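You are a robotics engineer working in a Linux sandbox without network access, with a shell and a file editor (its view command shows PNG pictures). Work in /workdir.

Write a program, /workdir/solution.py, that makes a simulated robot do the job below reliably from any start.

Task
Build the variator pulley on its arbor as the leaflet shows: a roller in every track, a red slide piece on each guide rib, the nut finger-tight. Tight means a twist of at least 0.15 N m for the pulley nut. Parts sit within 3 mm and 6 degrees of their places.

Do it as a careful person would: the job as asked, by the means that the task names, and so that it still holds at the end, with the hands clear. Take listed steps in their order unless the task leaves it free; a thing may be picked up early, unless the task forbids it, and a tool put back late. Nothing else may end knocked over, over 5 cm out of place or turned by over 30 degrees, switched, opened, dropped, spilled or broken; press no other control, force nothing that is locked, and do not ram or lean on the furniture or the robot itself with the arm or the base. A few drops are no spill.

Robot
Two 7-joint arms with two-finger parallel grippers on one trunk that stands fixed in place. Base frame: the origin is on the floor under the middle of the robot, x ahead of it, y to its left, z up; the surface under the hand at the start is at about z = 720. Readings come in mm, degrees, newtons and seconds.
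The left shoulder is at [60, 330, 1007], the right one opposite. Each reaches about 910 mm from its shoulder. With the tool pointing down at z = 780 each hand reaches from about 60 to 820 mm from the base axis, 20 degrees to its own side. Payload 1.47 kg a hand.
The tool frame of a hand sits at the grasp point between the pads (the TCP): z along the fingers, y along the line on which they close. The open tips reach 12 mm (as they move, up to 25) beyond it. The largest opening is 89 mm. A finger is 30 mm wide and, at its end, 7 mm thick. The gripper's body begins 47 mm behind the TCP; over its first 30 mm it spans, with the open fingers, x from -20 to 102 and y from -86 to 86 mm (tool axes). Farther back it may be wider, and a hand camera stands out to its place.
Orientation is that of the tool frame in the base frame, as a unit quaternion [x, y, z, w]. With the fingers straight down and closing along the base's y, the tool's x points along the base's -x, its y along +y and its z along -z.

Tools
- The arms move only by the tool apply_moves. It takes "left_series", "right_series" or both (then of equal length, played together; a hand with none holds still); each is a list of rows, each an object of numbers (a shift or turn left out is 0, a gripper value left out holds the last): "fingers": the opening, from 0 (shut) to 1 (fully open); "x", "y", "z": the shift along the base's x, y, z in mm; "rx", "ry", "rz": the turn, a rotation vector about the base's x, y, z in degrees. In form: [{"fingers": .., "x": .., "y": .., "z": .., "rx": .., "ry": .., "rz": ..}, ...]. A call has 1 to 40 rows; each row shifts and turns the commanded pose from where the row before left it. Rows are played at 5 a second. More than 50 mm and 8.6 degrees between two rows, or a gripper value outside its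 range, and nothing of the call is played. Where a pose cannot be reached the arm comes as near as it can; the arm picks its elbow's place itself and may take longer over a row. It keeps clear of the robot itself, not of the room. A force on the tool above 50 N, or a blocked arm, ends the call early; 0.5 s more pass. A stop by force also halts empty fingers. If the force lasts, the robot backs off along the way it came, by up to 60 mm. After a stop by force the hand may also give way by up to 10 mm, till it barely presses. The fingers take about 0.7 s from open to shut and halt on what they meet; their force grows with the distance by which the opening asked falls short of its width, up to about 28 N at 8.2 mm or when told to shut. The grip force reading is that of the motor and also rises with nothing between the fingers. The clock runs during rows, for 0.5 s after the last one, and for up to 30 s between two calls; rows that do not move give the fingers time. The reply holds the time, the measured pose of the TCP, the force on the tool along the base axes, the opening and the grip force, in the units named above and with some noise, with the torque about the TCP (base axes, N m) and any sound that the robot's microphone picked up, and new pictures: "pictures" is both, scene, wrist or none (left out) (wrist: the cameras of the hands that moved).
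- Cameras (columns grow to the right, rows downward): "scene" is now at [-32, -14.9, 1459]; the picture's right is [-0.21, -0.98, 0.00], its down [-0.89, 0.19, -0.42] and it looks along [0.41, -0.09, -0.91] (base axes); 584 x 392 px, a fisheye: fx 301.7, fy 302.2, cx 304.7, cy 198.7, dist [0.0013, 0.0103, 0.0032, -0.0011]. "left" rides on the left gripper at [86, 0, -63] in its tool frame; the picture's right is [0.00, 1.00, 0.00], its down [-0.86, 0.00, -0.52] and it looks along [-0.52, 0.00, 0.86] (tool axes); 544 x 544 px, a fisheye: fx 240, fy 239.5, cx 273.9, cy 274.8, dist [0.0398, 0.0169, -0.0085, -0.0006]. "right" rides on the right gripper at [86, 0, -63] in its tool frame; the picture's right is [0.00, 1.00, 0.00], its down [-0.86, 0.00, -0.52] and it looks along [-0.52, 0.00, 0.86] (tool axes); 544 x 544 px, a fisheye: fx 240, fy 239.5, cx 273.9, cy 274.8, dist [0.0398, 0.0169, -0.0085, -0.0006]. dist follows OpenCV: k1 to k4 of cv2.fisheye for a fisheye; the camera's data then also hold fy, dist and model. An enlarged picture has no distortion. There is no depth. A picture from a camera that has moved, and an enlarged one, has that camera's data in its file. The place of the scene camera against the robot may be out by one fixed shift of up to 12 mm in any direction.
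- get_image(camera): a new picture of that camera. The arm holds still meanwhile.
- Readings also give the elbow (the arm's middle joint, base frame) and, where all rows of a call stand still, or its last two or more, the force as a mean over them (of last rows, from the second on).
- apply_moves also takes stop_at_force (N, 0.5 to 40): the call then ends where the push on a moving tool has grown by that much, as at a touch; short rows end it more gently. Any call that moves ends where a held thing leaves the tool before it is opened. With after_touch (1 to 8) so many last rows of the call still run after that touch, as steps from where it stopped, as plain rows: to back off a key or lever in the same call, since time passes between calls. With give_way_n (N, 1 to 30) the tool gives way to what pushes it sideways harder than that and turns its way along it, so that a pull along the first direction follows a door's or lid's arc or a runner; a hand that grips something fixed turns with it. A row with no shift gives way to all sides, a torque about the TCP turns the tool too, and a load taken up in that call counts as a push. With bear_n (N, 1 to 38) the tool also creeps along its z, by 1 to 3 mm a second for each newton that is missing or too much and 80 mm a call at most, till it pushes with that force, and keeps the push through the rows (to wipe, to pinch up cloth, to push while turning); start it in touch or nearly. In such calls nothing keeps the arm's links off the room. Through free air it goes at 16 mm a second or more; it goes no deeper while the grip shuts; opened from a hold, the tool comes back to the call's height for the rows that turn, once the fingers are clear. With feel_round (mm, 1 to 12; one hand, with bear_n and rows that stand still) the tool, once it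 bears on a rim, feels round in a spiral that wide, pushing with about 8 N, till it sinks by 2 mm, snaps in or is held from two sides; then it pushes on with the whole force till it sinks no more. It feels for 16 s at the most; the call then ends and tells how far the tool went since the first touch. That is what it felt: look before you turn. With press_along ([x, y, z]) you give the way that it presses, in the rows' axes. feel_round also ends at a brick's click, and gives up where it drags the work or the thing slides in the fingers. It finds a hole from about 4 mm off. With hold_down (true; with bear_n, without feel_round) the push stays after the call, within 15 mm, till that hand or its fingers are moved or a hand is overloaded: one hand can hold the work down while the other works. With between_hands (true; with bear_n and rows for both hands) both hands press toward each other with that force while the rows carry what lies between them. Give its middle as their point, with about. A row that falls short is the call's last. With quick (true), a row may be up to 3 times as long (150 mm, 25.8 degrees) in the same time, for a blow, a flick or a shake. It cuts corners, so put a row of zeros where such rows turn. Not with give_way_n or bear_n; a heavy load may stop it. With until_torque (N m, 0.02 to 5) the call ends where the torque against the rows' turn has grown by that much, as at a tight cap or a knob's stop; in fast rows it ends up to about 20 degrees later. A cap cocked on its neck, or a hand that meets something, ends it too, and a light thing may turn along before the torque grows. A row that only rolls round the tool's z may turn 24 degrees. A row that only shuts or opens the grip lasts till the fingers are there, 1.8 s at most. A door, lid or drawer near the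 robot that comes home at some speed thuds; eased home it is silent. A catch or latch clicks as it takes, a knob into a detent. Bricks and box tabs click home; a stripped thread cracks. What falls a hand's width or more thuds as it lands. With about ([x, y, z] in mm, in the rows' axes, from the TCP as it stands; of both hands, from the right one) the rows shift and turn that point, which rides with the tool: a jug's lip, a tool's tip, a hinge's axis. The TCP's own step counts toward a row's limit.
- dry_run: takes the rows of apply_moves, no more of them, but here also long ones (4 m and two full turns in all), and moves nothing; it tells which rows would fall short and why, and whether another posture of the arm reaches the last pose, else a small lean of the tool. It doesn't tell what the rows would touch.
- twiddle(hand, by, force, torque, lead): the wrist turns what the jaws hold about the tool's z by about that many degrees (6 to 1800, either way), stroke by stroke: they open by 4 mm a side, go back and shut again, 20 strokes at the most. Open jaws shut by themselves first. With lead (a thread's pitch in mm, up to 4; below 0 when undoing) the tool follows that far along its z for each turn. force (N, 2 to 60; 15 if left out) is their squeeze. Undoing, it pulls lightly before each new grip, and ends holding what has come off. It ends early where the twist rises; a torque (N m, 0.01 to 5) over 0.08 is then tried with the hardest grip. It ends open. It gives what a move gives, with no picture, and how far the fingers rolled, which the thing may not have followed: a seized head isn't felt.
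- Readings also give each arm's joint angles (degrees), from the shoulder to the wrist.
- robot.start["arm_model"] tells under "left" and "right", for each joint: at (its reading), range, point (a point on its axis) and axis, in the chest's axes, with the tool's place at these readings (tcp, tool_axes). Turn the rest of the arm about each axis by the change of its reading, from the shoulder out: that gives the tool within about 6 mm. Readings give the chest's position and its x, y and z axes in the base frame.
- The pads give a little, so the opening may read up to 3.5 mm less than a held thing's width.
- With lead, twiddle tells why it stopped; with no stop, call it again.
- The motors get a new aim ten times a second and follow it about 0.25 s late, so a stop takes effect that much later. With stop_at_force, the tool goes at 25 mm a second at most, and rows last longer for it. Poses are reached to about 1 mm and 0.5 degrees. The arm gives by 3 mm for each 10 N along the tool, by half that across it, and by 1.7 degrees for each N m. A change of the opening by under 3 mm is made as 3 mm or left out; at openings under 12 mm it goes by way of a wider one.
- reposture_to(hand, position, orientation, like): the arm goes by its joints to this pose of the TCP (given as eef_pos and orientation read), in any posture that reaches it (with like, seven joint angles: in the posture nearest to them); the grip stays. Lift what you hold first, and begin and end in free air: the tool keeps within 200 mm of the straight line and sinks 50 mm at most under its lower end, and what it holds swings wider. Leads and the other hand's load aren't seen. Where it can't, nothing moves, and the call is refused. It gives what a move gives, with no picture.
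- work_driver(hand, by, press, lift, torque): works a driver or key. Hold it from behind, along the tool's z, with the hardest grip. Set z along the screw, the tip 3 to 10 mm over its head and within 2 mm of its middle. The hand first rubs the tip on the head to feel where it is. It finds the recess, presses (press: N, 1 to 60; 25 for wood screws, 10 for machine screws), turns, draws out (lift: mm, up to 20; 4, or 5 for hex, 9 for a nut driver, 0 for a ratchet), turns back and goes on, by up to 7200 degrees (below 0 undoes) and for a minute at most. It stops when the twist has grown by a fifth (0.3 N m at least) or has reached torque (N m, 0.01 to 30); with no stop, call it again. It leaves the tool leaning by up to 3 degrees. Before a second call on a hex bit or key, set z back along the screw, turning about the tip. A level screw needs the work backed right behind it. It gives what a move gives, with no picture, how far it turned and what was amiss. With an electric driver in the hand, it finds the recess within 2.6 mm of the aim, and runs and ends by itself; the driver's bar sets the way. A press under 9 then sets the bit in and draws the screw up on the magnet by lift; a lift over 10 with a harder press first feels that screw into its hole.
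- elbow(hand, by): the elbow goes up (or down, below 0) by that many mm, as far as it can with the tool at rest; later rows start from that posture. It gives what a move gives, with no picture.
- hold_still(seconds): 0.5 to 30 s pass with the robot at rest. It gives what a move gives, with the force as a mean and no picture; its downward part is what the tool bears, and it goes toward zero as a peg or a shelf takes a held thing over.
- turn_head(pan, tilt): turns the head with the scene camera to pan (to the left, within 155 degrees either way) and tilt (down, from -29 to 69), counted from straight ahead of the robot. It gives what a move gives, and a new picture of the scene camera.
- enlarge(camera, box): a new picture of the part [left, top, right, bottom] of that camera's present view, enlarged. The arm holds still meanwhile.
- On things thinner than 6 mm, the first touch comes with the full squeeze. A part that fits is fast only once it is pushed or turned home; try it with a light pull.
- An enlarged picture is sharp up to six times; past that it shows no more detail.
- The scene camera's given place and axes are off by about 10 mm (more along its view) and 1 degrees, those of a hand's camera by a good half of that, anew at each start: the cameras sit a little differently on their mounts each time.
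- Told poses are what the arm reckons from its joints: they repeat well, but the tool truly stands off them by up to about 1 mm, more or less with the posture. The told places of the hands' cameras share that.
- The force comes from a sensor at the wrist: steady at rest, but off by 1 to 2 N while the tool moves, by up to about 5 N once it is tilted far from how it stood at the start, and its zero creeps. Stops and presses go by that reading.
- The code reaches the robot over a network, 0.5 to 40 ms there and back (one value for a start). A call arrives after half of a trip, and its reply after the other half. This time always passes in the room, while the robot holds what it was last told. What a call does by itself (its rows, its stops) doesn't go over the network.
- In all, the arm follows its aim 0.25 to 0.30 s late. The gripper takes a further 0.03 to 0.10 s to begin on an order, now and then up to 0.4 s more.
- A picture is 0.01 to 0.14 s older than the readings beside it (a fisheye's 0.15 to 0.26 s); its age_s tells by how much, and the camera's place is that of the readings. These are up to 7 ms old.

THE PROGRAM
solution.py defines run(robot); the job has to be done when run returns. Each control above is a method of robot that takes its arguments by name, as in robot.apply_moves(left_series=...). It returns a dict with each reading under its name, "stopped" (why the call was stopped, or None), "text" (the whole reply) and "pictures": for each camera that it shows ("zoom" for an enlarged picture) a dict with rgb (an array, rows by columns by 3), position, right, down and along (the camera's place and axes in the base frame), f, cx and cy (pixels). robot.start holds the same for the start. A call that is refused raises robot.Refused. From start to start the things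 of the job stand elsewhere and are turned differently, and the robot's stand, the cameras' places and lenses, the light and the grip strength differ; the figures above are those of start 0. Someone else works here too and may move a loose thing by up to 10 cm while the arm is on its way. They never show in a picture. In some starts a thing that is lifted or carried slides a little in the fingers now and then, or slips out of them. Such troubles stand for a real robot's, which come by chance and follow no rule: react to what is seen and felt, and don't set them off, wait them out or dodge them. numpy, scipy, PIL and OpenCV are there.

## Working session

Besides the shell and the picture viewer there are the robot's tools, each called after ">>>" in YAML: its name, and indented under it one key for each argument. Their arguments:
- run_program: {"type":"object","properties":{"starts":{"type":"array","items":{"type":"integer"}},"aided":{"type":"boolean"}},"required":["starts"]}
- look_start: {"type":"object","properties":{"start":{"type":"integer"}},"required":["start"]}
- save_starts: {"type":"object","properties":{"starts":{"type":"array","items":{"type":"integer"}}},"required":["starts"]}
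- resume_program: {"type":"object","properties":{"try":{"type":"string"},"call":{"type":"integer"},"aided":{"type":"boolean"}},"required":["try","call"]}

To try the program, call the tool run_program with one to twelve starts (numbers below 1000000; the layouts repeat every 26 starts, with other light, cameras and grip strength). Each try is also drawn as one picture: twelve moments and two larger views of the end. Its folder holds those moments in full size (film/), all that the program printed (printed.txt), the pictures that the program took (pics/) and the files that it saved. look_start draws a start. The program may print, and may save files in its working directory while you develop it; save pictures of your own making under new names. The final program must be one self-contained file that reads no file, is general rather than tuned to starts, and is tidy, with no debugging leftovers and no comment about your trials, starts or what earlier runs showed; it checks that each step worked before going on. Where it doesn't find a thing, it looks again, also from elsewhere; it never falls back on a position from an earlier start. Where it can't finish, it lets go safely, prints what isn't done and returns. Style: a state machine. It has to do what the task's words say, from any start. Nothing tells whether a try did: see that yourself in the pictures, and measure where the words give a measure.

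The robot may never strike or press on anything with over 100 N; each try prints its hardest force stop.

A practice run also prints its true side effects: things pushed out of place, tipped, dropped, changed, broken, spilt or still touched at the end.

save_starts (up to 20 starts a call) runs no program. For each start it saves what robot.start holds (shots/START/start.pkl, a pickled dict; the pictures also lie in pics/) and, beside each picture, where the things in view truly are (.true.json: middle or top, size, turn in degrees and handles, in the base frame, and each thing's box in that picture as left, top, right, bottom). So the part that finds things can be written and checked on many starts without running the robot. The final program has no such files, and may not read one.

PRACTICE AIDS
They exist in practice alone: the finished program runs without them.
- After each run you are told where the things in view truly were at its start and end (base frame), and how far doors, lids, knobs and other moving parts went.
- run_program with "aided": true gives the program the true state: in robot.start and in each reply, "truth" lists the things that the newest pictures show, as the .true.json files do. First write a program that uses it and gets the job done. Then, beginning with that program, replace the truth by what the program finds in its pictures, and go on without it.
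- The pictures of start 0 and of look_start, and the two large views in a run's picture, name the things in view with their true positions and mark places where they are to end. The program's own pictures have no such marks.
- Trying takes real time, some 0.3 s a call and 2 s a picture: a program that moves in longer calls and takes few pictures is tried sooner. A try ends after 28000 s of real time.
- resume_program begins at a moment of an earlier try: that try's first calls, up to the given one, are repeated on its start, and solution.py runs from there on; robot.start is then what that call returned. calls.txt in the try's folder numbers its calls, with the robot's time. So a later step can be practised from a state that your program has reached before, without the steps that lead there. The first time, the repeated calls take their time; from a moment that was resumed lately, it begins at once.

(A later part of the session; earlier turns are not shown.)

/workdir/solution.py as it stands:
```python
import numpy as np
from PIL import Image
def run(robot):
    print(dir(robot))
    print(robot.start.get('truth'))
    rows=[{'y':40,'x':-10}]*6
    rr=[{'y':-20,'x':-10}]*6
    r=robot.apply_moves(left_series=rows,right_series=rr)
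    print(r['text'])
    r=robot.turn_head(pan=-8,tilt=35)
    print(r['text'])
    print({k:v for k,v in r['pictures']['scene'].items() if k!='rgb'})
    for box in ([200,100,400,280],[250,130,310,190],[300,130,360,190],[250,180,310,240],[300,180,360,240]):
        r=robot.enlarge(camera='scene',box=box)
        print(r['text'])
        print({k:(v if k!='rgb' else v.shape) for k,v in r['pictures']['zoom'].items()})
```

>>> run_program:
  starts: [0]
  aided: true

```text
start 0: the program ran to its end; ended at 4 s after 7 calls; force stops 0; side effects: none; picture: runs/004_start0/film.png
truly, at the start (base frame, mm): pulley arbor middle [721.0, -94.0, 769.0], turned 95.0 degrees; pulley washer middle [784.0, -261.0, 737.0], turned -102.0 degrees; pulley washer middle [773.0, -315.0, 737.0], turned -102.0 degrees; steel sleeve middle [639.0, -229.0, 745.0], turned 80.0 degrees; sliding pulley middle [663.0, 201.0, 746.0], turned -115.0 degrees; roller weight middle [597.0, -271.0, 738.0], turned 170.0 degrees; roller weight middle [540.0, -379.0, 728.0], turned -126.0 degrees; roller weight middle [602.0, -302.0, 736.0], turned -102.0 degrees; roller weight middle [687.0, -353.0, 736.0], turned 104.0 degrees; roller weight middle [558.0, -274.0, 736.0], turned -108.0 degrees; roller weight middle [680.0, -271.0, 736.0], turned 159.0 degrees; slide piece middle [768.0, -201.0, 725.0], turned 79.0 degrees; slide piece middle [730.0, -336.0, 736.0], turned 113.0 degrees; slide piece middle [739.0, -373.0, 736.0], turned 65.0 degrees; ramp plate middle [814.0, 148.0, 741.0], turned -80.0 degrees; pulley nut middle [788.0, -398.0, 732.0], turned 69.0 degrees
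truly, at the end (base frame, mm): pulley arbor middle [721.0, -94.0, 769.0], turned 95.0 degrees; pulley washer middle [784.0, -261.0, 737.0], turned -102.0 degrees; pulley washer middle [773.0, -315.0, 737.0], turned -102.0 degrees; steel sleeve middle [639.0, -229.0, 745.0], turned 80.0 degrees; sliding pulley middle [663.0, 201.0, 746.0], turned -115.0 degrees; roller weight middle [597.0, -271.0, 738.0], turned 170.0 degrees; roller weight middle [540.0, -379.0, 728.0], turned -126.0 degrees; roller weight middle [602.0, -302.0, 736.0], turned -102.0 degrees; roller weight middle [687.0, -353.0, 736.0], turned 104.0 degrees; roller weight middle [558.0, -274.0, 736.0], turned -108.0 degrees; roller weight middle [680.0, -271.0, 736.0], turned 159.0 degrees; slide piece middle [768.0, -201.0, 725.0], turned 79.0 degrees; slide piece middle [730.0, -336.0, 736.0], turned 113.0 degrees; slide piece middle [739.0, -373.0, 736.0], turned 65.0 degrees; ramp plate middle [814.0, 148.0, 741.0], turned -80.0 degrees; pulley nut middle [788.0, -398.0, 732.0], turned 69.0 degrees
, 1.0, -0.001, 0.0]
left_force: [0.7, 0.3, 0.3]
left_wrist_torque: [-0.04, 0.11, 0.01]
left_grip_width: 88.8
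left_grasp_force: 0.0
left_joint angles: [28.2, -41.7, -12.6, 132.9, -8.3, 88.1, -160.9]
left_elbow: [-73.0, 414.0, 1260.0]
right_eef_pos: [387.0, -478.3, 1007.6]
right_orientation: [0.0, 1.0, 0.0, 0.001]
right_force: [-0.1, 0.3, 0.1]
right_wrist_torque: [-0.03, -0.01, -0.01]
right_grip_width: 88.8
right_grasp_force: 0.0
right_joint angles: [59.9, -60.4, -56.4, 128.4, -46.6, 94.0, -161.0]
right_elbow: [-23.0, -560.0, 1177.1]
chest position: [0.1, 0.2, 1007.0]
chest axes: [[1.0, 0.0, 0.0], [0.0, 1.0, 0.0], [0.0, 0.0, 1.0]]
head pan, tilt: [-7.9, 35.1]
{'position': array([   7.1,  -15.3, 1508. ]), 'right': array([-0.1383, -0.9904,  0.    ]), 'down': array([-0.57  ,  0.0796, -0.8178]), 'along': array([ 0.8099, -0.1131, -0.5756]), 'f': 301.7, 'cx': 304.7, 'cy': 198.7, 'fy': 302.2, 'dist': array([ 0.0013,  0.0103,  0.0032, -0.0011]), 'model': 'fisheye', 'age_s': 0.205}
2.71 times; it has an f, cx and cy of its own
{'position': array([   7.1,  -15.3, 1508. ]), 'right': array([-0.1383, -0.9904,  0.    ]), 'down': array([-0.57  ,  0.0796, -0.8178]), 'along': array([ 0.8099, -0.1131, -0.5755]), 'f': 817.5, 'cx': 306.6, 'cy': 318.6, 'age_s': 0.212, 'rgb': (584, 584, 3)}
7.22 times; it has an f, cx and cy of its own
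{'position': array([   7.1,  -15.3, 1508. ]), 'right': array([-0.1383, -0.9904,  0.    ]), 'down': array([-0.57  ,  0.0796, -0.8178]), 'along': array([ 0.81  , -0.1131, -0.5755]), 'f': 2178.6, 'cx': 475.8, 'cy': 578.0, 'age_s': 0.218, 'rgb': (584, 584, 3)}
7.22 times; it has an f, cx and cy of its own
{'position': array([   7.1,  -15.3, 1508. ]), 'right': array([-0.1383, -0.9904,  0.    ]), 'down': array([-0.5699,  0.0796, -0.8178]), 'along': array([ 0.81  , -0.1131, -0.5755]), 'f': 2178.6, 'cx': 103.5, 'cy': 578.0, 'age_s': 0.192, 'rgb': (584, 584, 3)}
7.22 times; it has an f, cx and cy of its own
{'position': array([   7.1,  -15.3, 1508. ]), 'right': array([-0.1382, -0.9904,  0.    ]), 'down': array([-0.5699,  0.0796, -0.8178]), 'along': array([ 0.81  , -0.1131, -0.5755]), 'f': 2178.6, 'cx': 473.3, 'cy': 208.6, 'age_s': 0.208, 'rgb': (584, 584, 3)}
7.22 times; it has an f, cx and cy of its own
{'position': array([   7.1,  -15.3, 1508. ]), 'right': array([-0.1382, -0.9904,  0.    ]), 'down': array([-0.5699,  0.0796, -0.8178]), 'along': array([ 0.81  , -0.1131, -0.5755]), 'f': 2178.6, 'cx': 105.9, 'cy': 208.6, 'age_s': 0.215, 'rgb': (584, 584, 3)}
```

```bash
cd /workdir; ls -R runs/004_start0; head -c 3000 runs/004_start0/printed.txt; cat runs/004_start0/calls.txt
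```

```text
runs/004_start0:
calls.txt
film
film.png
pics
printed.txt
solution.py

runs/004_start0/film:
00_0s.png
01_0s.png
02_0s.png
03_4s.png
04_4s.png
05_4s.png
06_4s.png
07_4s.png
08_4s.png
09_4s.png
10_4s.png
11_4s.png

runs/004_start0/pics:
000_left.json
000_left.png
000_right.json
000_right.png
000_scene.json
000_scene.png
002_scene.json
002_scene.png
003_zoom.json
003_zoom.png
004_zoom.json
004_zoom.png
005_zoom.json
005_zoom.png
006_zoom.json
006_zoom.png
007_zoom.json
007_zoom.png
['Refused', '__class__', '__copy__', '__deepcopy__', '__delattr__', '__dict__', '__dir__', '__doc__', '__eq__', '__firstlineno__', '__format__', '__ge__', '__getattr__', '__getattribute__', '__getstate__', '__gt__', '__hash__', '__init__', '__init_subclass__', '__le__', '__lt__', '__module__', '__ne__', '__new__', '__reduce__', '__reduce_ex__', '__repr__', '__setattr__', '__sizeof__', '__static_attributes__', '__str__', '__subclasshook__', '__weakref__', '_answer', '_n', 'start']
[{'name': 'pulley arbor', 'centre': [721.0, -94.0, 769.0], 'size': [130.0, 140.0, 98.0], 'yaw': 95.0, 'tilt': 0, 'foot_top_z': [720.0, 818.0]}, {'name': 'pulley washer', 'centre': [784.0, -261.0, 737.0], 'size': [26.0, 26.0, 2.0], 'yaw': -102.0, 'tilt': 0, 'foot_top_z': [736.0, 738.0]}, {'name': 'pulley washer', 'centre': [773.0, -315.0, 737.0], 'size': [26.0, 26.0, 2.0], 'yaw': -102.0, 'tilt': 0, 'foot_top_z': [736.0, 738.0]}, {'name': 'steel sleeve', 'centre': [639.0, -229.0, 745.0], 'size': [20.0, 20.0, 30.0], 'yaw': 80.0, 'tilt': 14, 'foot_top_z': [728.0, 762.0]}, {'name': 'sliding pulley', 'centre': [663.0, 201.0, 746.0], 'size': [100.0, 100.0, 30.0], 'yaw': -115.0, 'tilt': 24, 'foot_top_z': [704.0, 788.0]}, {'name': 'roller weight', 'centre': [597.0, -271.0, 738.0], 'size': [13.0, 16.0, 16.0], 'yaw':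 170.0, 'tilt': 18, 'foot_top_z': [727.0, 748.0]}, {'name': 'roller weight', 'centre': [540.0, -379.0, 728.0], 'size': [13.0, 16.0, 16.0], 'yaw': -126.0, 'tilt': 0, 'foot_top_z': [720.0, 736.0]}, {'name': 'roller weight', 'centre': [602.0, -302.0, 736.0], 'size': [13.0, 16.0, 16.0], 'yaw': -102.0, 'tilt': 115, 'foot_top_z': [725.0, 747.0]}, {'name': 'roller weight', 'centre': [687.0, -353.0, 736.0], 'size': [13.0, 16.0, 16.0], 'yaw': 104.0, 'tilt': 6, 'foot_top_z': [727.0, 745.0]}, {'name': 'roller weight', 'centre': [558.0, -274.0, 736.0], 'size': [13.0, 16.0, 16.0], 'yaw': -108.0, 'tilt': 6, 'foot_top_z': [727.0, 745.0]}, {'name': 'roller weight', 'centre': [680.0, -271.0, 736.0], 'size': [13.0, 16.0, 16.0], 'yaw': 159.0, 'tilt': 6, 'foot_top_z': [727.0, 745.0]}, {'name': 'slide piece', 'centre': [768.0, -201.0, 725.0], 'size': [11.0, 13.0, 16.0], 'yaw': 79.0, 'tilt': 90, 'foot_top_z': [720.0, 731.0]}, {'name': 'slide piece', 'centre': [730.0, -336.0, 736.0], 'size': [11.0, 13.0, 16.0], 'yaw': 113.0, 'tilt': 0, 'foot_top_z': [728.0, 744.0]}, {'name': 'slide piece', 'centre': [739.0, -373.0, 736.0], 'size': [11.0, 13.0, 16.0], 'yaw': 65.0, 'tilt': 0, 'foot_top_z': [728.0, 744.0]}, {'name': 'ramp plate', 'centre': [814.0, 148.0, 741.0], 'size': [90.0, 90.0, 11.0], 'yaw': -80.0, 'tilt': 0, 'foot_top_z': [736.0, 747.0]}, {'name': 'pulley nut', 'centre': [788.0, -398.0, 732.0], 'size': [25.0, 25.0, 13.0], 'yaw': 69.0, 'tilt': 31, 'foot_top_z': [719.0, 745.0]}]
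clock: 2.5
left_eef_pos: [329.1, 287.3, 1078.5]
left_orientation: [-0.001, 1.0, -0.001, 0.0]
left_force: [0.6, 0.3, 0.3]
left_wrist_torque: [-0.06, 0.1, 0.0]
left_grip_width: 88.8
left_grasp_force: 0.0
left_joint ang1 2.5 s apply_moves
2 3.9 s turn_head
3 4.0 s enlarge
4 4.0 s enlarge
5 4.0 s enlarge
6 4.1 s enlarge
7 4.1 s enlarge
```

View /workdir/runs/004_start0/film.png

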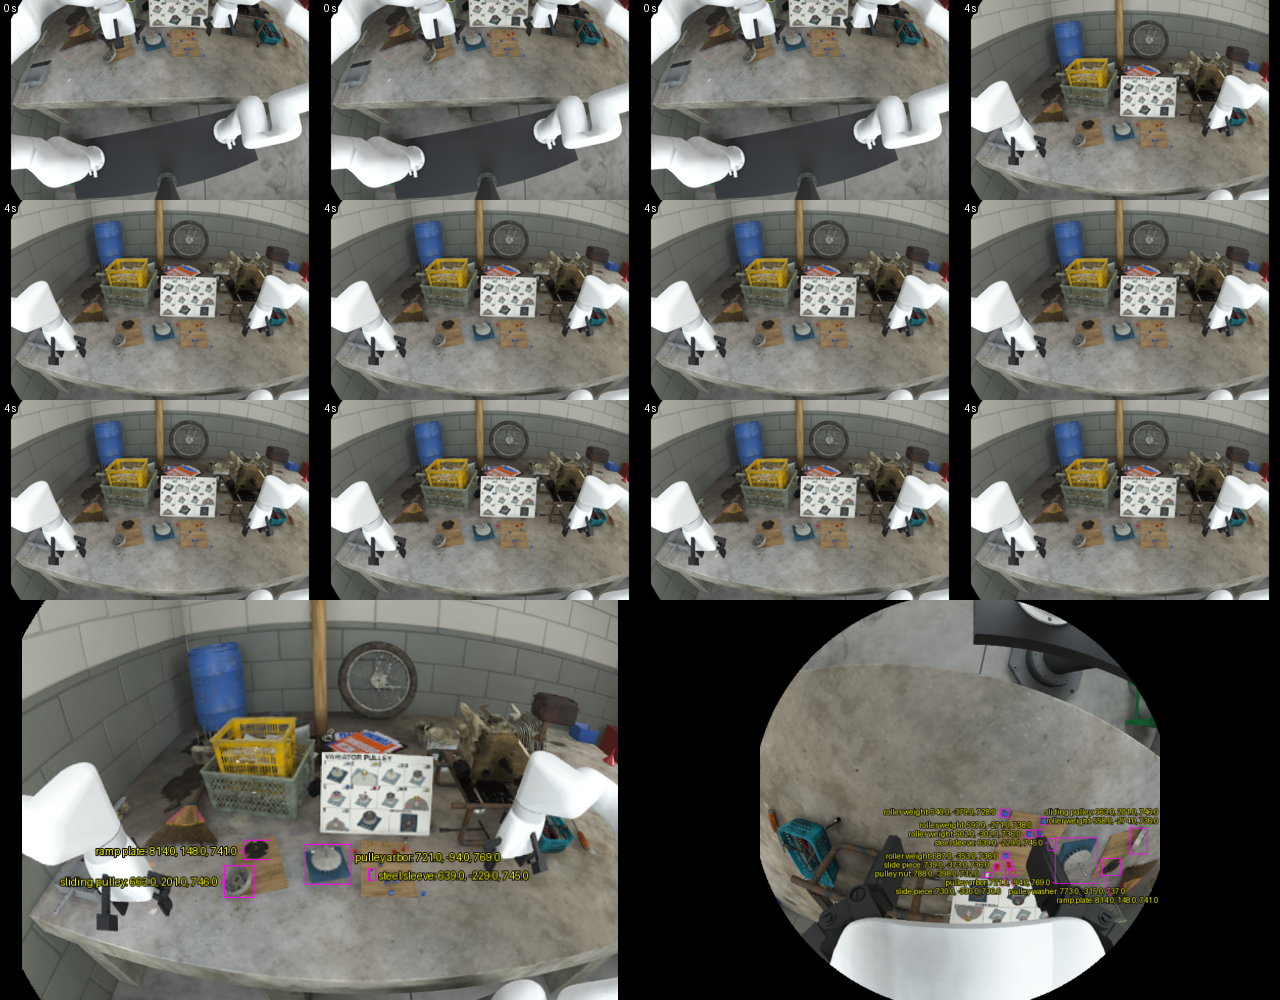

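View /workdir/runs/004_start0/pics/003_zoom.png

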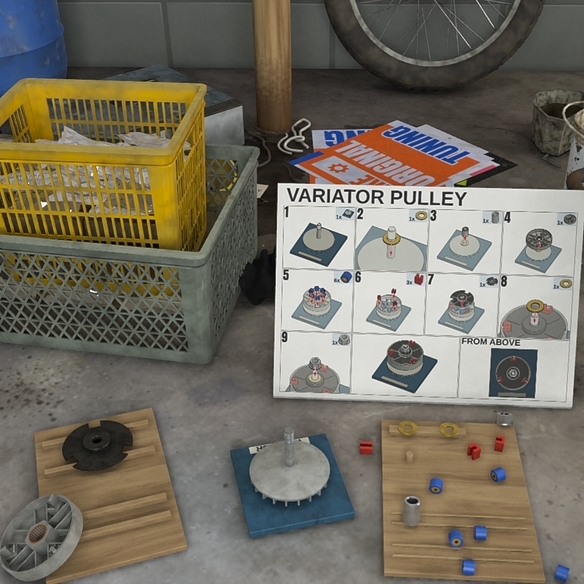

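View /workdir/runs/004_start0/pics/005_zoom.png

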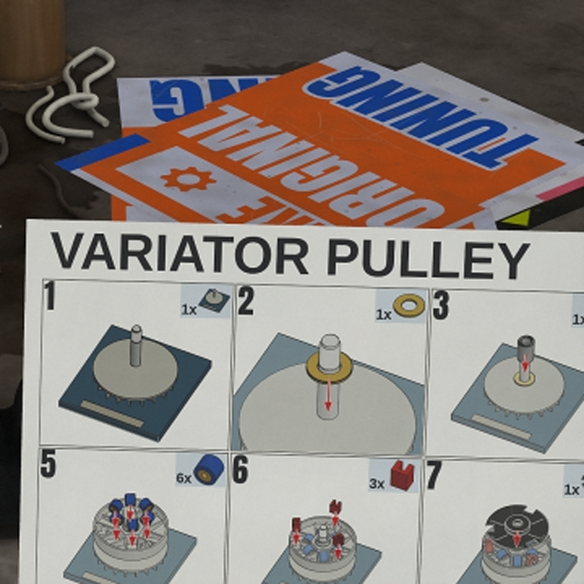

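```bash
mkdir -p /workdir/dev; cd /workdir; cat > dev/lib0.py <<'E'
import numpy as np, cv2, math, json
from scipy.spatial.transform import Rotation as Rot
from PIL import Image
DOWN=np.array([[-1.,0,0],[0,1,0],[0,0,-1]])
def Rz(a): return Rot.from_euler('z',a,degrees=True).as_matrix()
def Ry(a): return Rot.from_euler('y',a,degrees=True).as_matrix()
def Rx(a): return Rot.from_euler('x',a,degrees=True).as_matrix()
class Bot:
    def __init__(s,robot):
        s.r=robot; s.last=robot.start; s.st=dict(robot.start)
    def upd(s,r):
        s.last=r; s.st.update({k:v for k,v in r.items()}); return r
    def pos(s,h): return np.array(s.st[h+'_eef_pos'],float)
    def rot(s,h): return Rot.from_quat(s.st[h+'_orientation']).as_matrix()
    def rows(s,h,p,R=None,step=40,astep=7.5,fingers=None):
        d=np.array(p,float)-s.pos(h)
        rv=np.zeros(3) if R is None else Rot.from_matrix(R@s.rot(h).T).as_rotvec(degrees=True)
        n=max(1,math.ceil(np.linalg.norm(d)/step),math.ceil(np.linalg.norm(rv)/astep))
        row=dict(zip(('x','y','z','rx','ry','rz'),map(float,np.r_[d,rv]/n)))
        if fingers is not None: row['fingers']=fingers
        return [dict(row) for _ in range(n)]
    def go(s,h,p,R=None,step=40,fingers=None,**kw):
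        rows=s.rows(h,p,R,step,fingers=fingers)
        while rows:
            r=s.upd(s.r.apply_moves(**{h+'_series':rows[:40]},**kw)); rows=rows[40:]
            if r['stopped']: print('stopped',r['stopped']); break
        return r
    def grip(s,h,w,n=1):
        return s.upd(s.r.apply_moves(**{h+'_series':[{'fingers':float(np.clip(w/88.8,0,1))}]*n}))
    def img(s,h): return s.r.get_image(camera=h)['pictures'][h]
    def zoom_at(s,h,cam,P,half):
        u=project(cam,np.array(P,float))
        return s.r.enlarge(camera=h,box=[float(u[0]-half),float(u[1]-half),float(u[0]+half),float(u[1]+half)])['pictures']['zoom']
def project(cam,P):
    d=np.asarray(P,float)-cam['position']
    x=d@cam['right']; y=d@cam['down']; z=d@cam['along']
    if cam.get('model')=='fisheye':
        r=np.hypot(x,y); th=np.arctan2(r,z); k=cam['dist']
        td=th*(1+k[0]*th**2+k[1]*th**4+k[2]*th**6+k[3]*th**8)
        sc=td/np.maximum(r,1e-9)
        return np.stack([cam['cx']+cam['f']*x*sc,cam['cy']+cam['fy']*y*sc],-1)
    return np.stack([cam['cx']+cam['f']*x/z,cam['cy']+cam.get('fy',cam['f'])*y/z],-1)
E
cat dev/lib0.py > solution.py; cat >> solution.py <<'E'
def run(robot):
    b=Bot(robot)
    r=b.go('right',[620,-290,1000],Ry(-30)@DOWN)
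    print(r['text'])
    cam=b.img('right')
    for j in range(3):
        for i in range(4):
            pass
    r=robot.enlarge(camera='right',box=[130,150,410,430])
    print(r['text'])
    for (cx,cy) in [(x,y) for y in (220,290,360) for x in (170,240,310,380)]:
        r=robot.enlarge(camera='right',box=[cx-45,cy-45,cx+45,cy+45])
        print(r['text'])
E
```

```text
(no output)
```

>>> run_program:
  starts: [0]

```text
start 0: the program ran to its end; ended at 2 s after 15 calls; force stops 0; side effects: none; picture: runs/005_start0/film.png
truly, at the start (base frame, mm): pulley arbor middle [721.0, -94.0, 769.0], turned 95.0 degrees; pulley washer middle [784.0, -261.0, 737.0], turned -102.0 degrees; pulley washer middle [773.0, -315.0, 737.0], turned -102.0 degrees; steel sleeve middle [639.0, -229.0, 745.0], turned 80.0 degrees; sliding pulley middle [663.0, 201.0, 746.0], turned -115.0 degrees; roller weight middle [597.0, -271.0, 738.0], turned 170.0 degrees; roller weight middle [540.0, -379.0, 728.0], turned -126.0 degrees; roller weight middle [602.0, -302.0, 736.0], turned -102.0 degrees; roller weight middle [687.0, -353.0, 736.0], turned 104.0 degrees; roller weight middle [558.0, -274.0, 736.0], turned -108.0 degrees; roller weight middle [680.0, -271.0, 736.0], turned 159.0 degrees; slide piece middle [768.0, -201.0, 725.0], turned 79.0 degrees; slide piece middle [730.0, -336.0, 736.0], turned 113.0 degrees; slide piece middle [739.0, -373.0, 736.0], turned 65.0 degrees; ramp plate middle [814.0, 148.0, 741.0], turned -80.0 degrees; pulley nut middle [788.0, -398.0, 732.0], turned 69.0 degrees
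truly, at the end (base frame, mm): pulley arbor middle [721.0, -94.0, 769.0], turned 95.0 degrees; pulley washer middle [784.0, -261.0, 737.0], turned -102.0 degrees; pulley washer middle [773.0, -315.0, 737.0], turned -102.0 degrees; steel sleeve middle [639.0, -229.0, 745.0], turned 80.0 degrees; sliding pulley middle [663.0, 201.0, 746.0], turned -115.0 degrees; roller weight middle [597.0, -271.0, 738.0], turned 170.0 degrees; roller weight middle [540.0, -379.0, 728.0], turned -126.0 degrees; roller weight middle [602.0, -302.0, 736.0], turned -102.0 degrees; roller weight middle [687.0, -353.0, 736.0], turned 104.0 degrees; roller weight middle [558.0, -274.0, 736.0], turned -108.0 degrees; roller weight middle [680.0, -271.0, 736.0], turned 159.0 degrees; slide piece middle [768.0, -201.0, 725.0], turned 79.0 degrees; slide piece middle [730.0, -336.0, 736.0], turned 113.0 degrees; slide piece middle [739.0, -373.0, 736.0], turned 65.0 degrees; ramp plate middle [814.0, 148.0, 741.0], turned -80.0 degrees; pulley nut middle [788.0, -398.0, 732.0], turned 69.0 degrees
clock: 1.6
left_eef_pos: [388.7, 47.2, 1078.5]
left_orientation: [-0.002, 1.0, 0.0, 0.0]
left_force: [0.3, -0.2, 0.1]
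left_wrist_torque: [0.02, 0.05, -0.01]
left_grip_width: 88.8
left_grasp_force: 0.1
left_joint angles: [37.0, -8.9, 3.4, 108.2, 0.5, 80.6, -139.6]
left_elbow: [62.8, 324.2, 1305.0]
right_eef_pos: [620.3, -290.2, 1000.2]
right_orientation: [-0.002, 0.967, 0.0, 0.255]
right_force: [0.0, -0.3, -0.5]
right_wrist_torque: [0.06, -0.06, 0.02]
right_grip_width: 88.8
right_grasp_force: 0.1
right_joint angles: [98.8, -37.3, -82.5, 120.0, -61.1, 47.4, -135.4]
right_elbow: [138.0, -492.0, 1244.1]
right joints allow a turn about the tool's z of: [340.0, -40.0]
chest position: [0.2, 0.2, 1007.0]
chest axes: [[1.0, 0.0, -0.0001], [0.0, 1.0, 0.0], [0.0001, 0.0, 1.0]]
head pan, tilt: [-12.0, 65.3]
1.51 times; it has an f, cx and cy of its own
4.61 times; it has an f, cx and cy of its own
5.48 times; it has an f, cx and cy of its own
5.47 times; it has an f, cx and cy of its own
4.57 times; it has an f, cx and cy of its own
4.88 times; it has an f, cx and cy of its own
5.76 times; it has an f, cx and cy of its own
5.75 times; it has an f, cx and cy of its own
4.85 times; it has an f, cx and cy of its own
4.33 times; it has an f, cx and cy of its own
5.07 times; it has an f, cx and cy of its own
5.05 times; it has an f, cx and cy of its own
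4.29 times; it has an f, cx and cy of its own
```

View /workdir/runs/005_start0/pics/003_zoom.png

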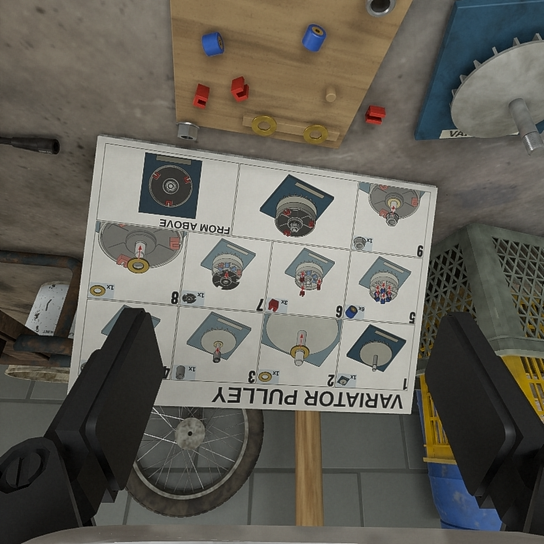

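```bash
cd /workdir; cat > dev/mont.py <<'E'
import sys
from PIL import Image, ImageDraw
# usage: mont.py out cols size rot files...
out,cols,size,rot=sys.argv[1],int(sys.argv[2]),int(sys.argv[3]),int(sys.argv[4])
fs=sys.argv[5:]
rows=(len(fs)+cols-1)//cols
M=Image.new('RGB',(cols*size,rows*size))
for i,f in enumerate(fs):
    im=Image.open(f).convert('RGB').rotate(rot,expand=True)
    s=size/max(im.size); im=im.resize((int(im.size[0]*s),int(im.size[1]*s)),Image.LANCZOS)
    d=ImageDraw.Draw(im); t='/'.join(f.split('/')[-3:]).replace('/pics','').replace('.png','')
    d.rectangle([0,0,6*len(t)+4,11],fill=(0,0,0)); d.text((2,0),t,fill=(255,255,0))
    M.paste(im,((i%cols)*size,(i//cols)*size))
M.save(out)
E
P=runs/005_start0/pics; python3 dev/mont.py /tmp/m.png 3 544 180 $P/011_zoom.png $P/010_zoom.png $P/009_zoom.png  $P/007_zoom.png $P/006_zoom.png $P/005_zoom.png
```

```text
(no output)
```

View /tmp/m.png

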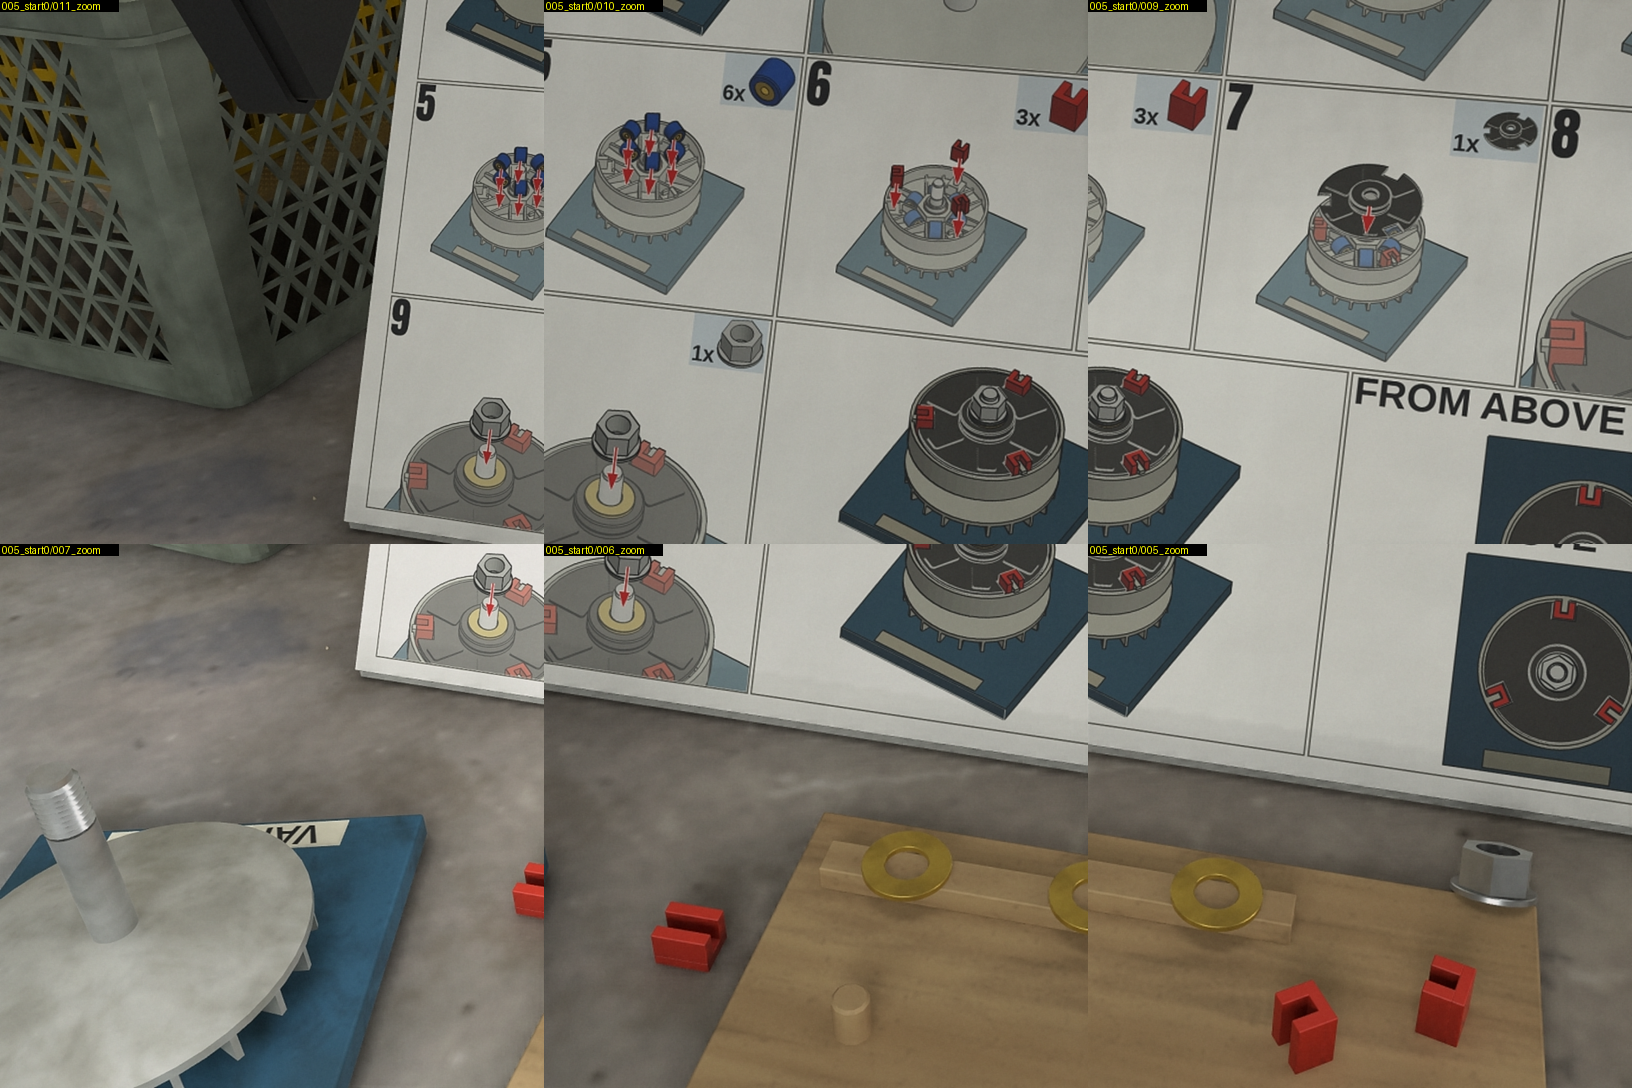

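```bash
cd /workdir; cat dev/lib0.py > solution.py; cat >> solution.py <<'E'
CAM=np.array([86,0,-63.])
def look(b,h,P,R,dist,half,dirn=None):
    # put the camera so that P lies on its axis
    al=R@np.array([-0.518,0,0.855]) if dirn is None else np.array(dirn)/np.linalg.norm(dirn)
    c=np.array(P)-al*dist
    r=b.go(h,c-R@CAM,R)
    cam=b.img(h)
    print(h,P,np.round(c-R@CAM),b.pos(h),b.st[h+'_joint angles'])
    return b.zoom_at(h,cam,P,half)
def run(robot):
    b=Bot(robot)
    T={}
    for t in robot.start['truth']: T.setdefault(t['name'],[]).append(t)
    sp=T['sliding pulley'][0]['centre']; rp=T['ramp plate'][0]['centre']; ar=T['pulley arbor'][0]['centre']
    R=Ry(20)@DOWN
    look(b,'left',sp,R,200,70,[0,0,-1])
    look(b,'left',sp,DOWN,200,70)
    look(b,'left',rp,DOWN,200,70,[0.1,0,-1])
    look(b,'left',rp,Ry(-35)@DOWN,220,60)
    b.go('left',[450,300,1000],DOWN)
    look(b,'right',ar,R,220,90,[0,0,-1])
    look(b,'right',ar,Ry(-40)@DOWN,250,70)
    look(b,'right',[640,-300,730],R,250,130,[0,0,-1])
    look(b,'right',T['steel sleeve'][0]['centre'],DOWN,200,45)
    look(b,'right',[600,-285,736],DOWN,200,45)
    look(b,'right',[735,-355,736],DOWN,200,45,[0,0,-1])
    look(b,'right',[788,-398,732],DOWN,200,45,[0.2,0,-1])
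    look(b,'right',[778,-288,732],DOWN,200,55,[0.1,0,-1])
E
```

```text
(no output)
```

>>> run_program:
  starts: [0]
  aided: true

```text
start 0: the program ran to its end; ended at 26 s after 37 calls; force stops 0; side effects: none; picture: runs/006_start0/film.png
truly, at the start (base frame, mm): pulley arbor middle [721.0, -94.0, 769.0], turned 95.0 degrees; pulley washer middle [784.0, -261.0, 737.0], turned -102.0 degrees; pulley washer middle [773.0, -315.0, 737.0], turned -102.0 degrees; steel sleeve middle [639.0, -229.0, 745.0], turned 80.0 degrees; sliding pulley middle [663.0, 201.0, 746.0], turned -115.0 degrees; roller weight middle [597.0, -271.0, 738.0], turned 170.0 degrees; roller weight middle [540.0, -379.0, 728.0], turned -126.0 degrees; roller weight middle [602.0, -302.0, 736.0], turned -102.0 degrees; roller weight middle [687.0, -353.0, 736.0], turned 104.0 degrees; roller weight middle [558.0, -274.0, 736.0], turned -108.0 degrees; roller weight middle [680.0, -271.0, 736.0], turned 159.0 degrees; slide piece middle [768.0, -201.0, 725.0], turned 79.0 degrees; slide piece middle [730.0, -336.0, 736.0], turned 113.0 degrees; slide piece middle [739.0, -373.0, 736.0], turned 65.0 degrees; ramp plate middle [814.0, 148.0, 741.0], turned -80.0 degrees; pulley nut middle [788.0, -398.0, 732.0], turned 69.0 degrees
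truly, at the end (base frame, mm): pulley arbor middle [721.0, -94.0, 769.0], turned 95.0 degrees; pulley washer middle [784.0, -261.0, 737.0], turned -102.0 degrees; pulley washer middle [773.0, -315.0, 737.0], turned -102.0 degrees; steel sleeve middle [639.0, -229.0, 745.0], turned 80.0 degrees; sliding pulley middle [663.0, 201.0, 746.0], turned -115.0 degrees; roller weight middle [597.0, -271.0, 738.0], turned 170.0 degrees; roller weight middle [540.0, -379.0, 728.0], turned -126.0 degrees; roller weight middle [602.0, -302.0, 736.0], turned -102.0 degrees; roller weight middle [687.0, -353.0, 736.0], turned 104.0 degrees; roller weight middle [558.0, -274.0, 736.0], turned -108.0 degrees; roller weight middle [680.0, -271.0, 736.0], turned 159.0 degrees; slide piece middle [768.0, -201.0, 725.0], turned 79.0 degrees; slide piece middle [730.0, -336.0, 736.0], turned 113.0 degrees; slide piece middle [739.0, -373.0, 736.0], turned 65.0 degrees; ramp plate middle [814.0, 148.0, 741.0], turned -80.0 degrees; pulley nut middle [788.0, -398.0, 732.0], turned 69.0 degrees
left [663.0, 201.0, 746.0] [722. 201. 857.] [677.6 181.8 886.1] [12.6, 66.7, -2.9, 24.7, 6.2, 105.6, -168.2]
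left [663.0, 201.0, 746.0] [645. 201. 854.] [645.2 200.5 854.8] [11.7, 31.1, 0.9, 93.3, -0.3, 55.4, -167.0]
left [814.0, 148.0, 741.0] [880. 148. 877.] [758.5 175.6 864.3] [12.2, 73.1, 1.6, 18.2, -1.4, 88.7, -167.1]
left [814.0, 148.0, 741.0] [719. 148. 827.] [719.2 147.7 828.3] [29.5, 36.7, -15.9, 105.9, -17.1, 5.2, -144.4]
right [721.0, -94.0, 769.0] [780. -94. 900.] [ 675.3 -177.4  934.2] [176.0, -66.9, -112.8, 32.8, -52.4, 110.2, -152.1]
right [721.0, -94.0, 769.0] [591. -94. 857.] [590.1 -94.3 856.4] [141.6, -42.4, -107.6, 123.9, -103.8, 48.5, -81.1]
right [640, -300, 730] [ 699. -300.  891.] [ 692.6 -289.   890. ] [168.7, -70.6, -117.0, 30.5, -52.6, 109.5, -163.5]
right [639.0, -229.0, 745.0] [ 621. -229.  853.] [ 622.1 -229.2  853.3] [134.5, -62.8, -99.3, 96.6, -63.7, 78.9, -133.6]
right [600, -285, 736] [ 582. -285.  844.] [ 582.4 -283.   843.2] [120.8, -61.8, -96.2, 108.7, -64.2, 76.0, -135.4]
right [735, -355, 736] [ 821. -355.  873.] [ 774.1 -340.8  867.7] [170.3, -76.8, -114.6, 19.7, -62.7, 94.5, -171.8]
right [788, -398, 732] [ 835. -398.  865.] [ 774.4 -343.1  868. ] [170.5, -76.8, -115.4, 19.2, -62.0, 94.5, -172.2]
right [778, -288, 732] [ 844. -288.  868.] [ 775.3 -341.4  867.8] [169.8, -76.4, -115.7, 20.7, -61.6, 93.9, -171.6]
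```

```bash
cd /workdir; P=runs/006_start0/pics; ls $P | grep zoom.png | tr '\n' ' '; python3 dev/mont.py /tmp/m.png 3 544 180 $P/003_zoom.png $P/006_zoom.png $P/009_zoom.png $P/012_zoom.png $P/016_zoom.png $P/019_zoom.png;  python3 dev/mont.py /tmp/m2.png 3 544 180 $P/022_zoom.png $P/025_zoom.png $P/028_zoom.png $P/031_zoom.png $P/034_zoom.png $P/037_zoom.png
```

```text
003_zoom.png 006_zoom.png 010_zoom.png 013_zoom.png 018_zoom.png 021_zoom.png 025_zoom.png 028_zoom.png 031_zoom.png 035_zoom.png 038_zoom.png 041_zoom.png Traceback (most recent call last):
  File "/workdir/dev/mont.py", line 9, in <module>
    im=Image.open(f).convert('RGB').rotate(rot,expand=True)
       ~~~~~~~~~~^^^
    fp = builtins.open(filename, "rb")
FileNotFoundError: [Errno 2] No such file or directory: 'runs/006_start0/pics/009_zoom.png'
Traceback (most recent call last):
  File "/workdir/dev/mont.py", line 9, in <module>
    im=Image.open(f).convert('RGB').rotate(rot,expand=True)
       ~~~~~~~~~~^^^
FileNotFoundError: [Errno 2] No such file or directory: 'runs/006_start0/pics/022_zoom.png'
```

View /tmp/m.png

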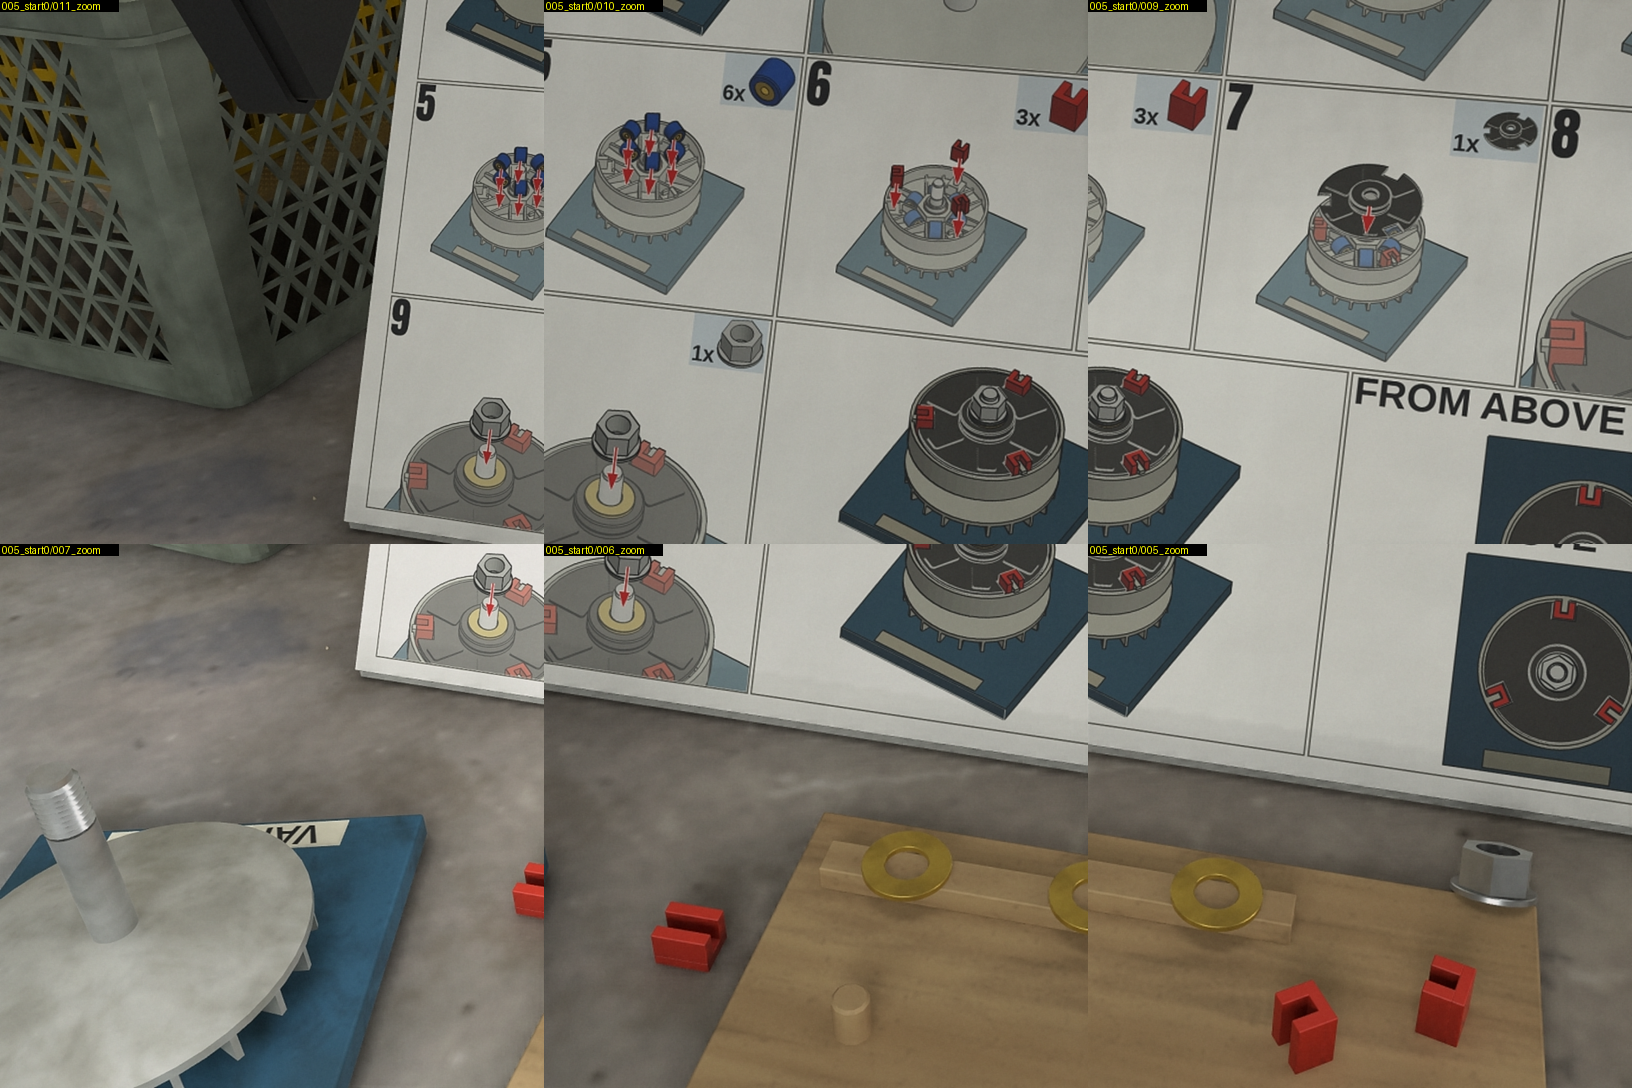

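View /tmp/m2.png

```text
The path /tmp/m2.png does not exist. Please provide a valid path.
```

```bash
cd /workdir; P=runs/006_start0/pics; F=($(ls $P/*zoom.png)); python3 dev/mont.py /tmp/m.png 3 544 180 ${F[@]:0:6} &&  python3 dev/mont.py /tmp/m2.png 3 544 180 ${F[@]:6:6}
```

```text
(no output)
```

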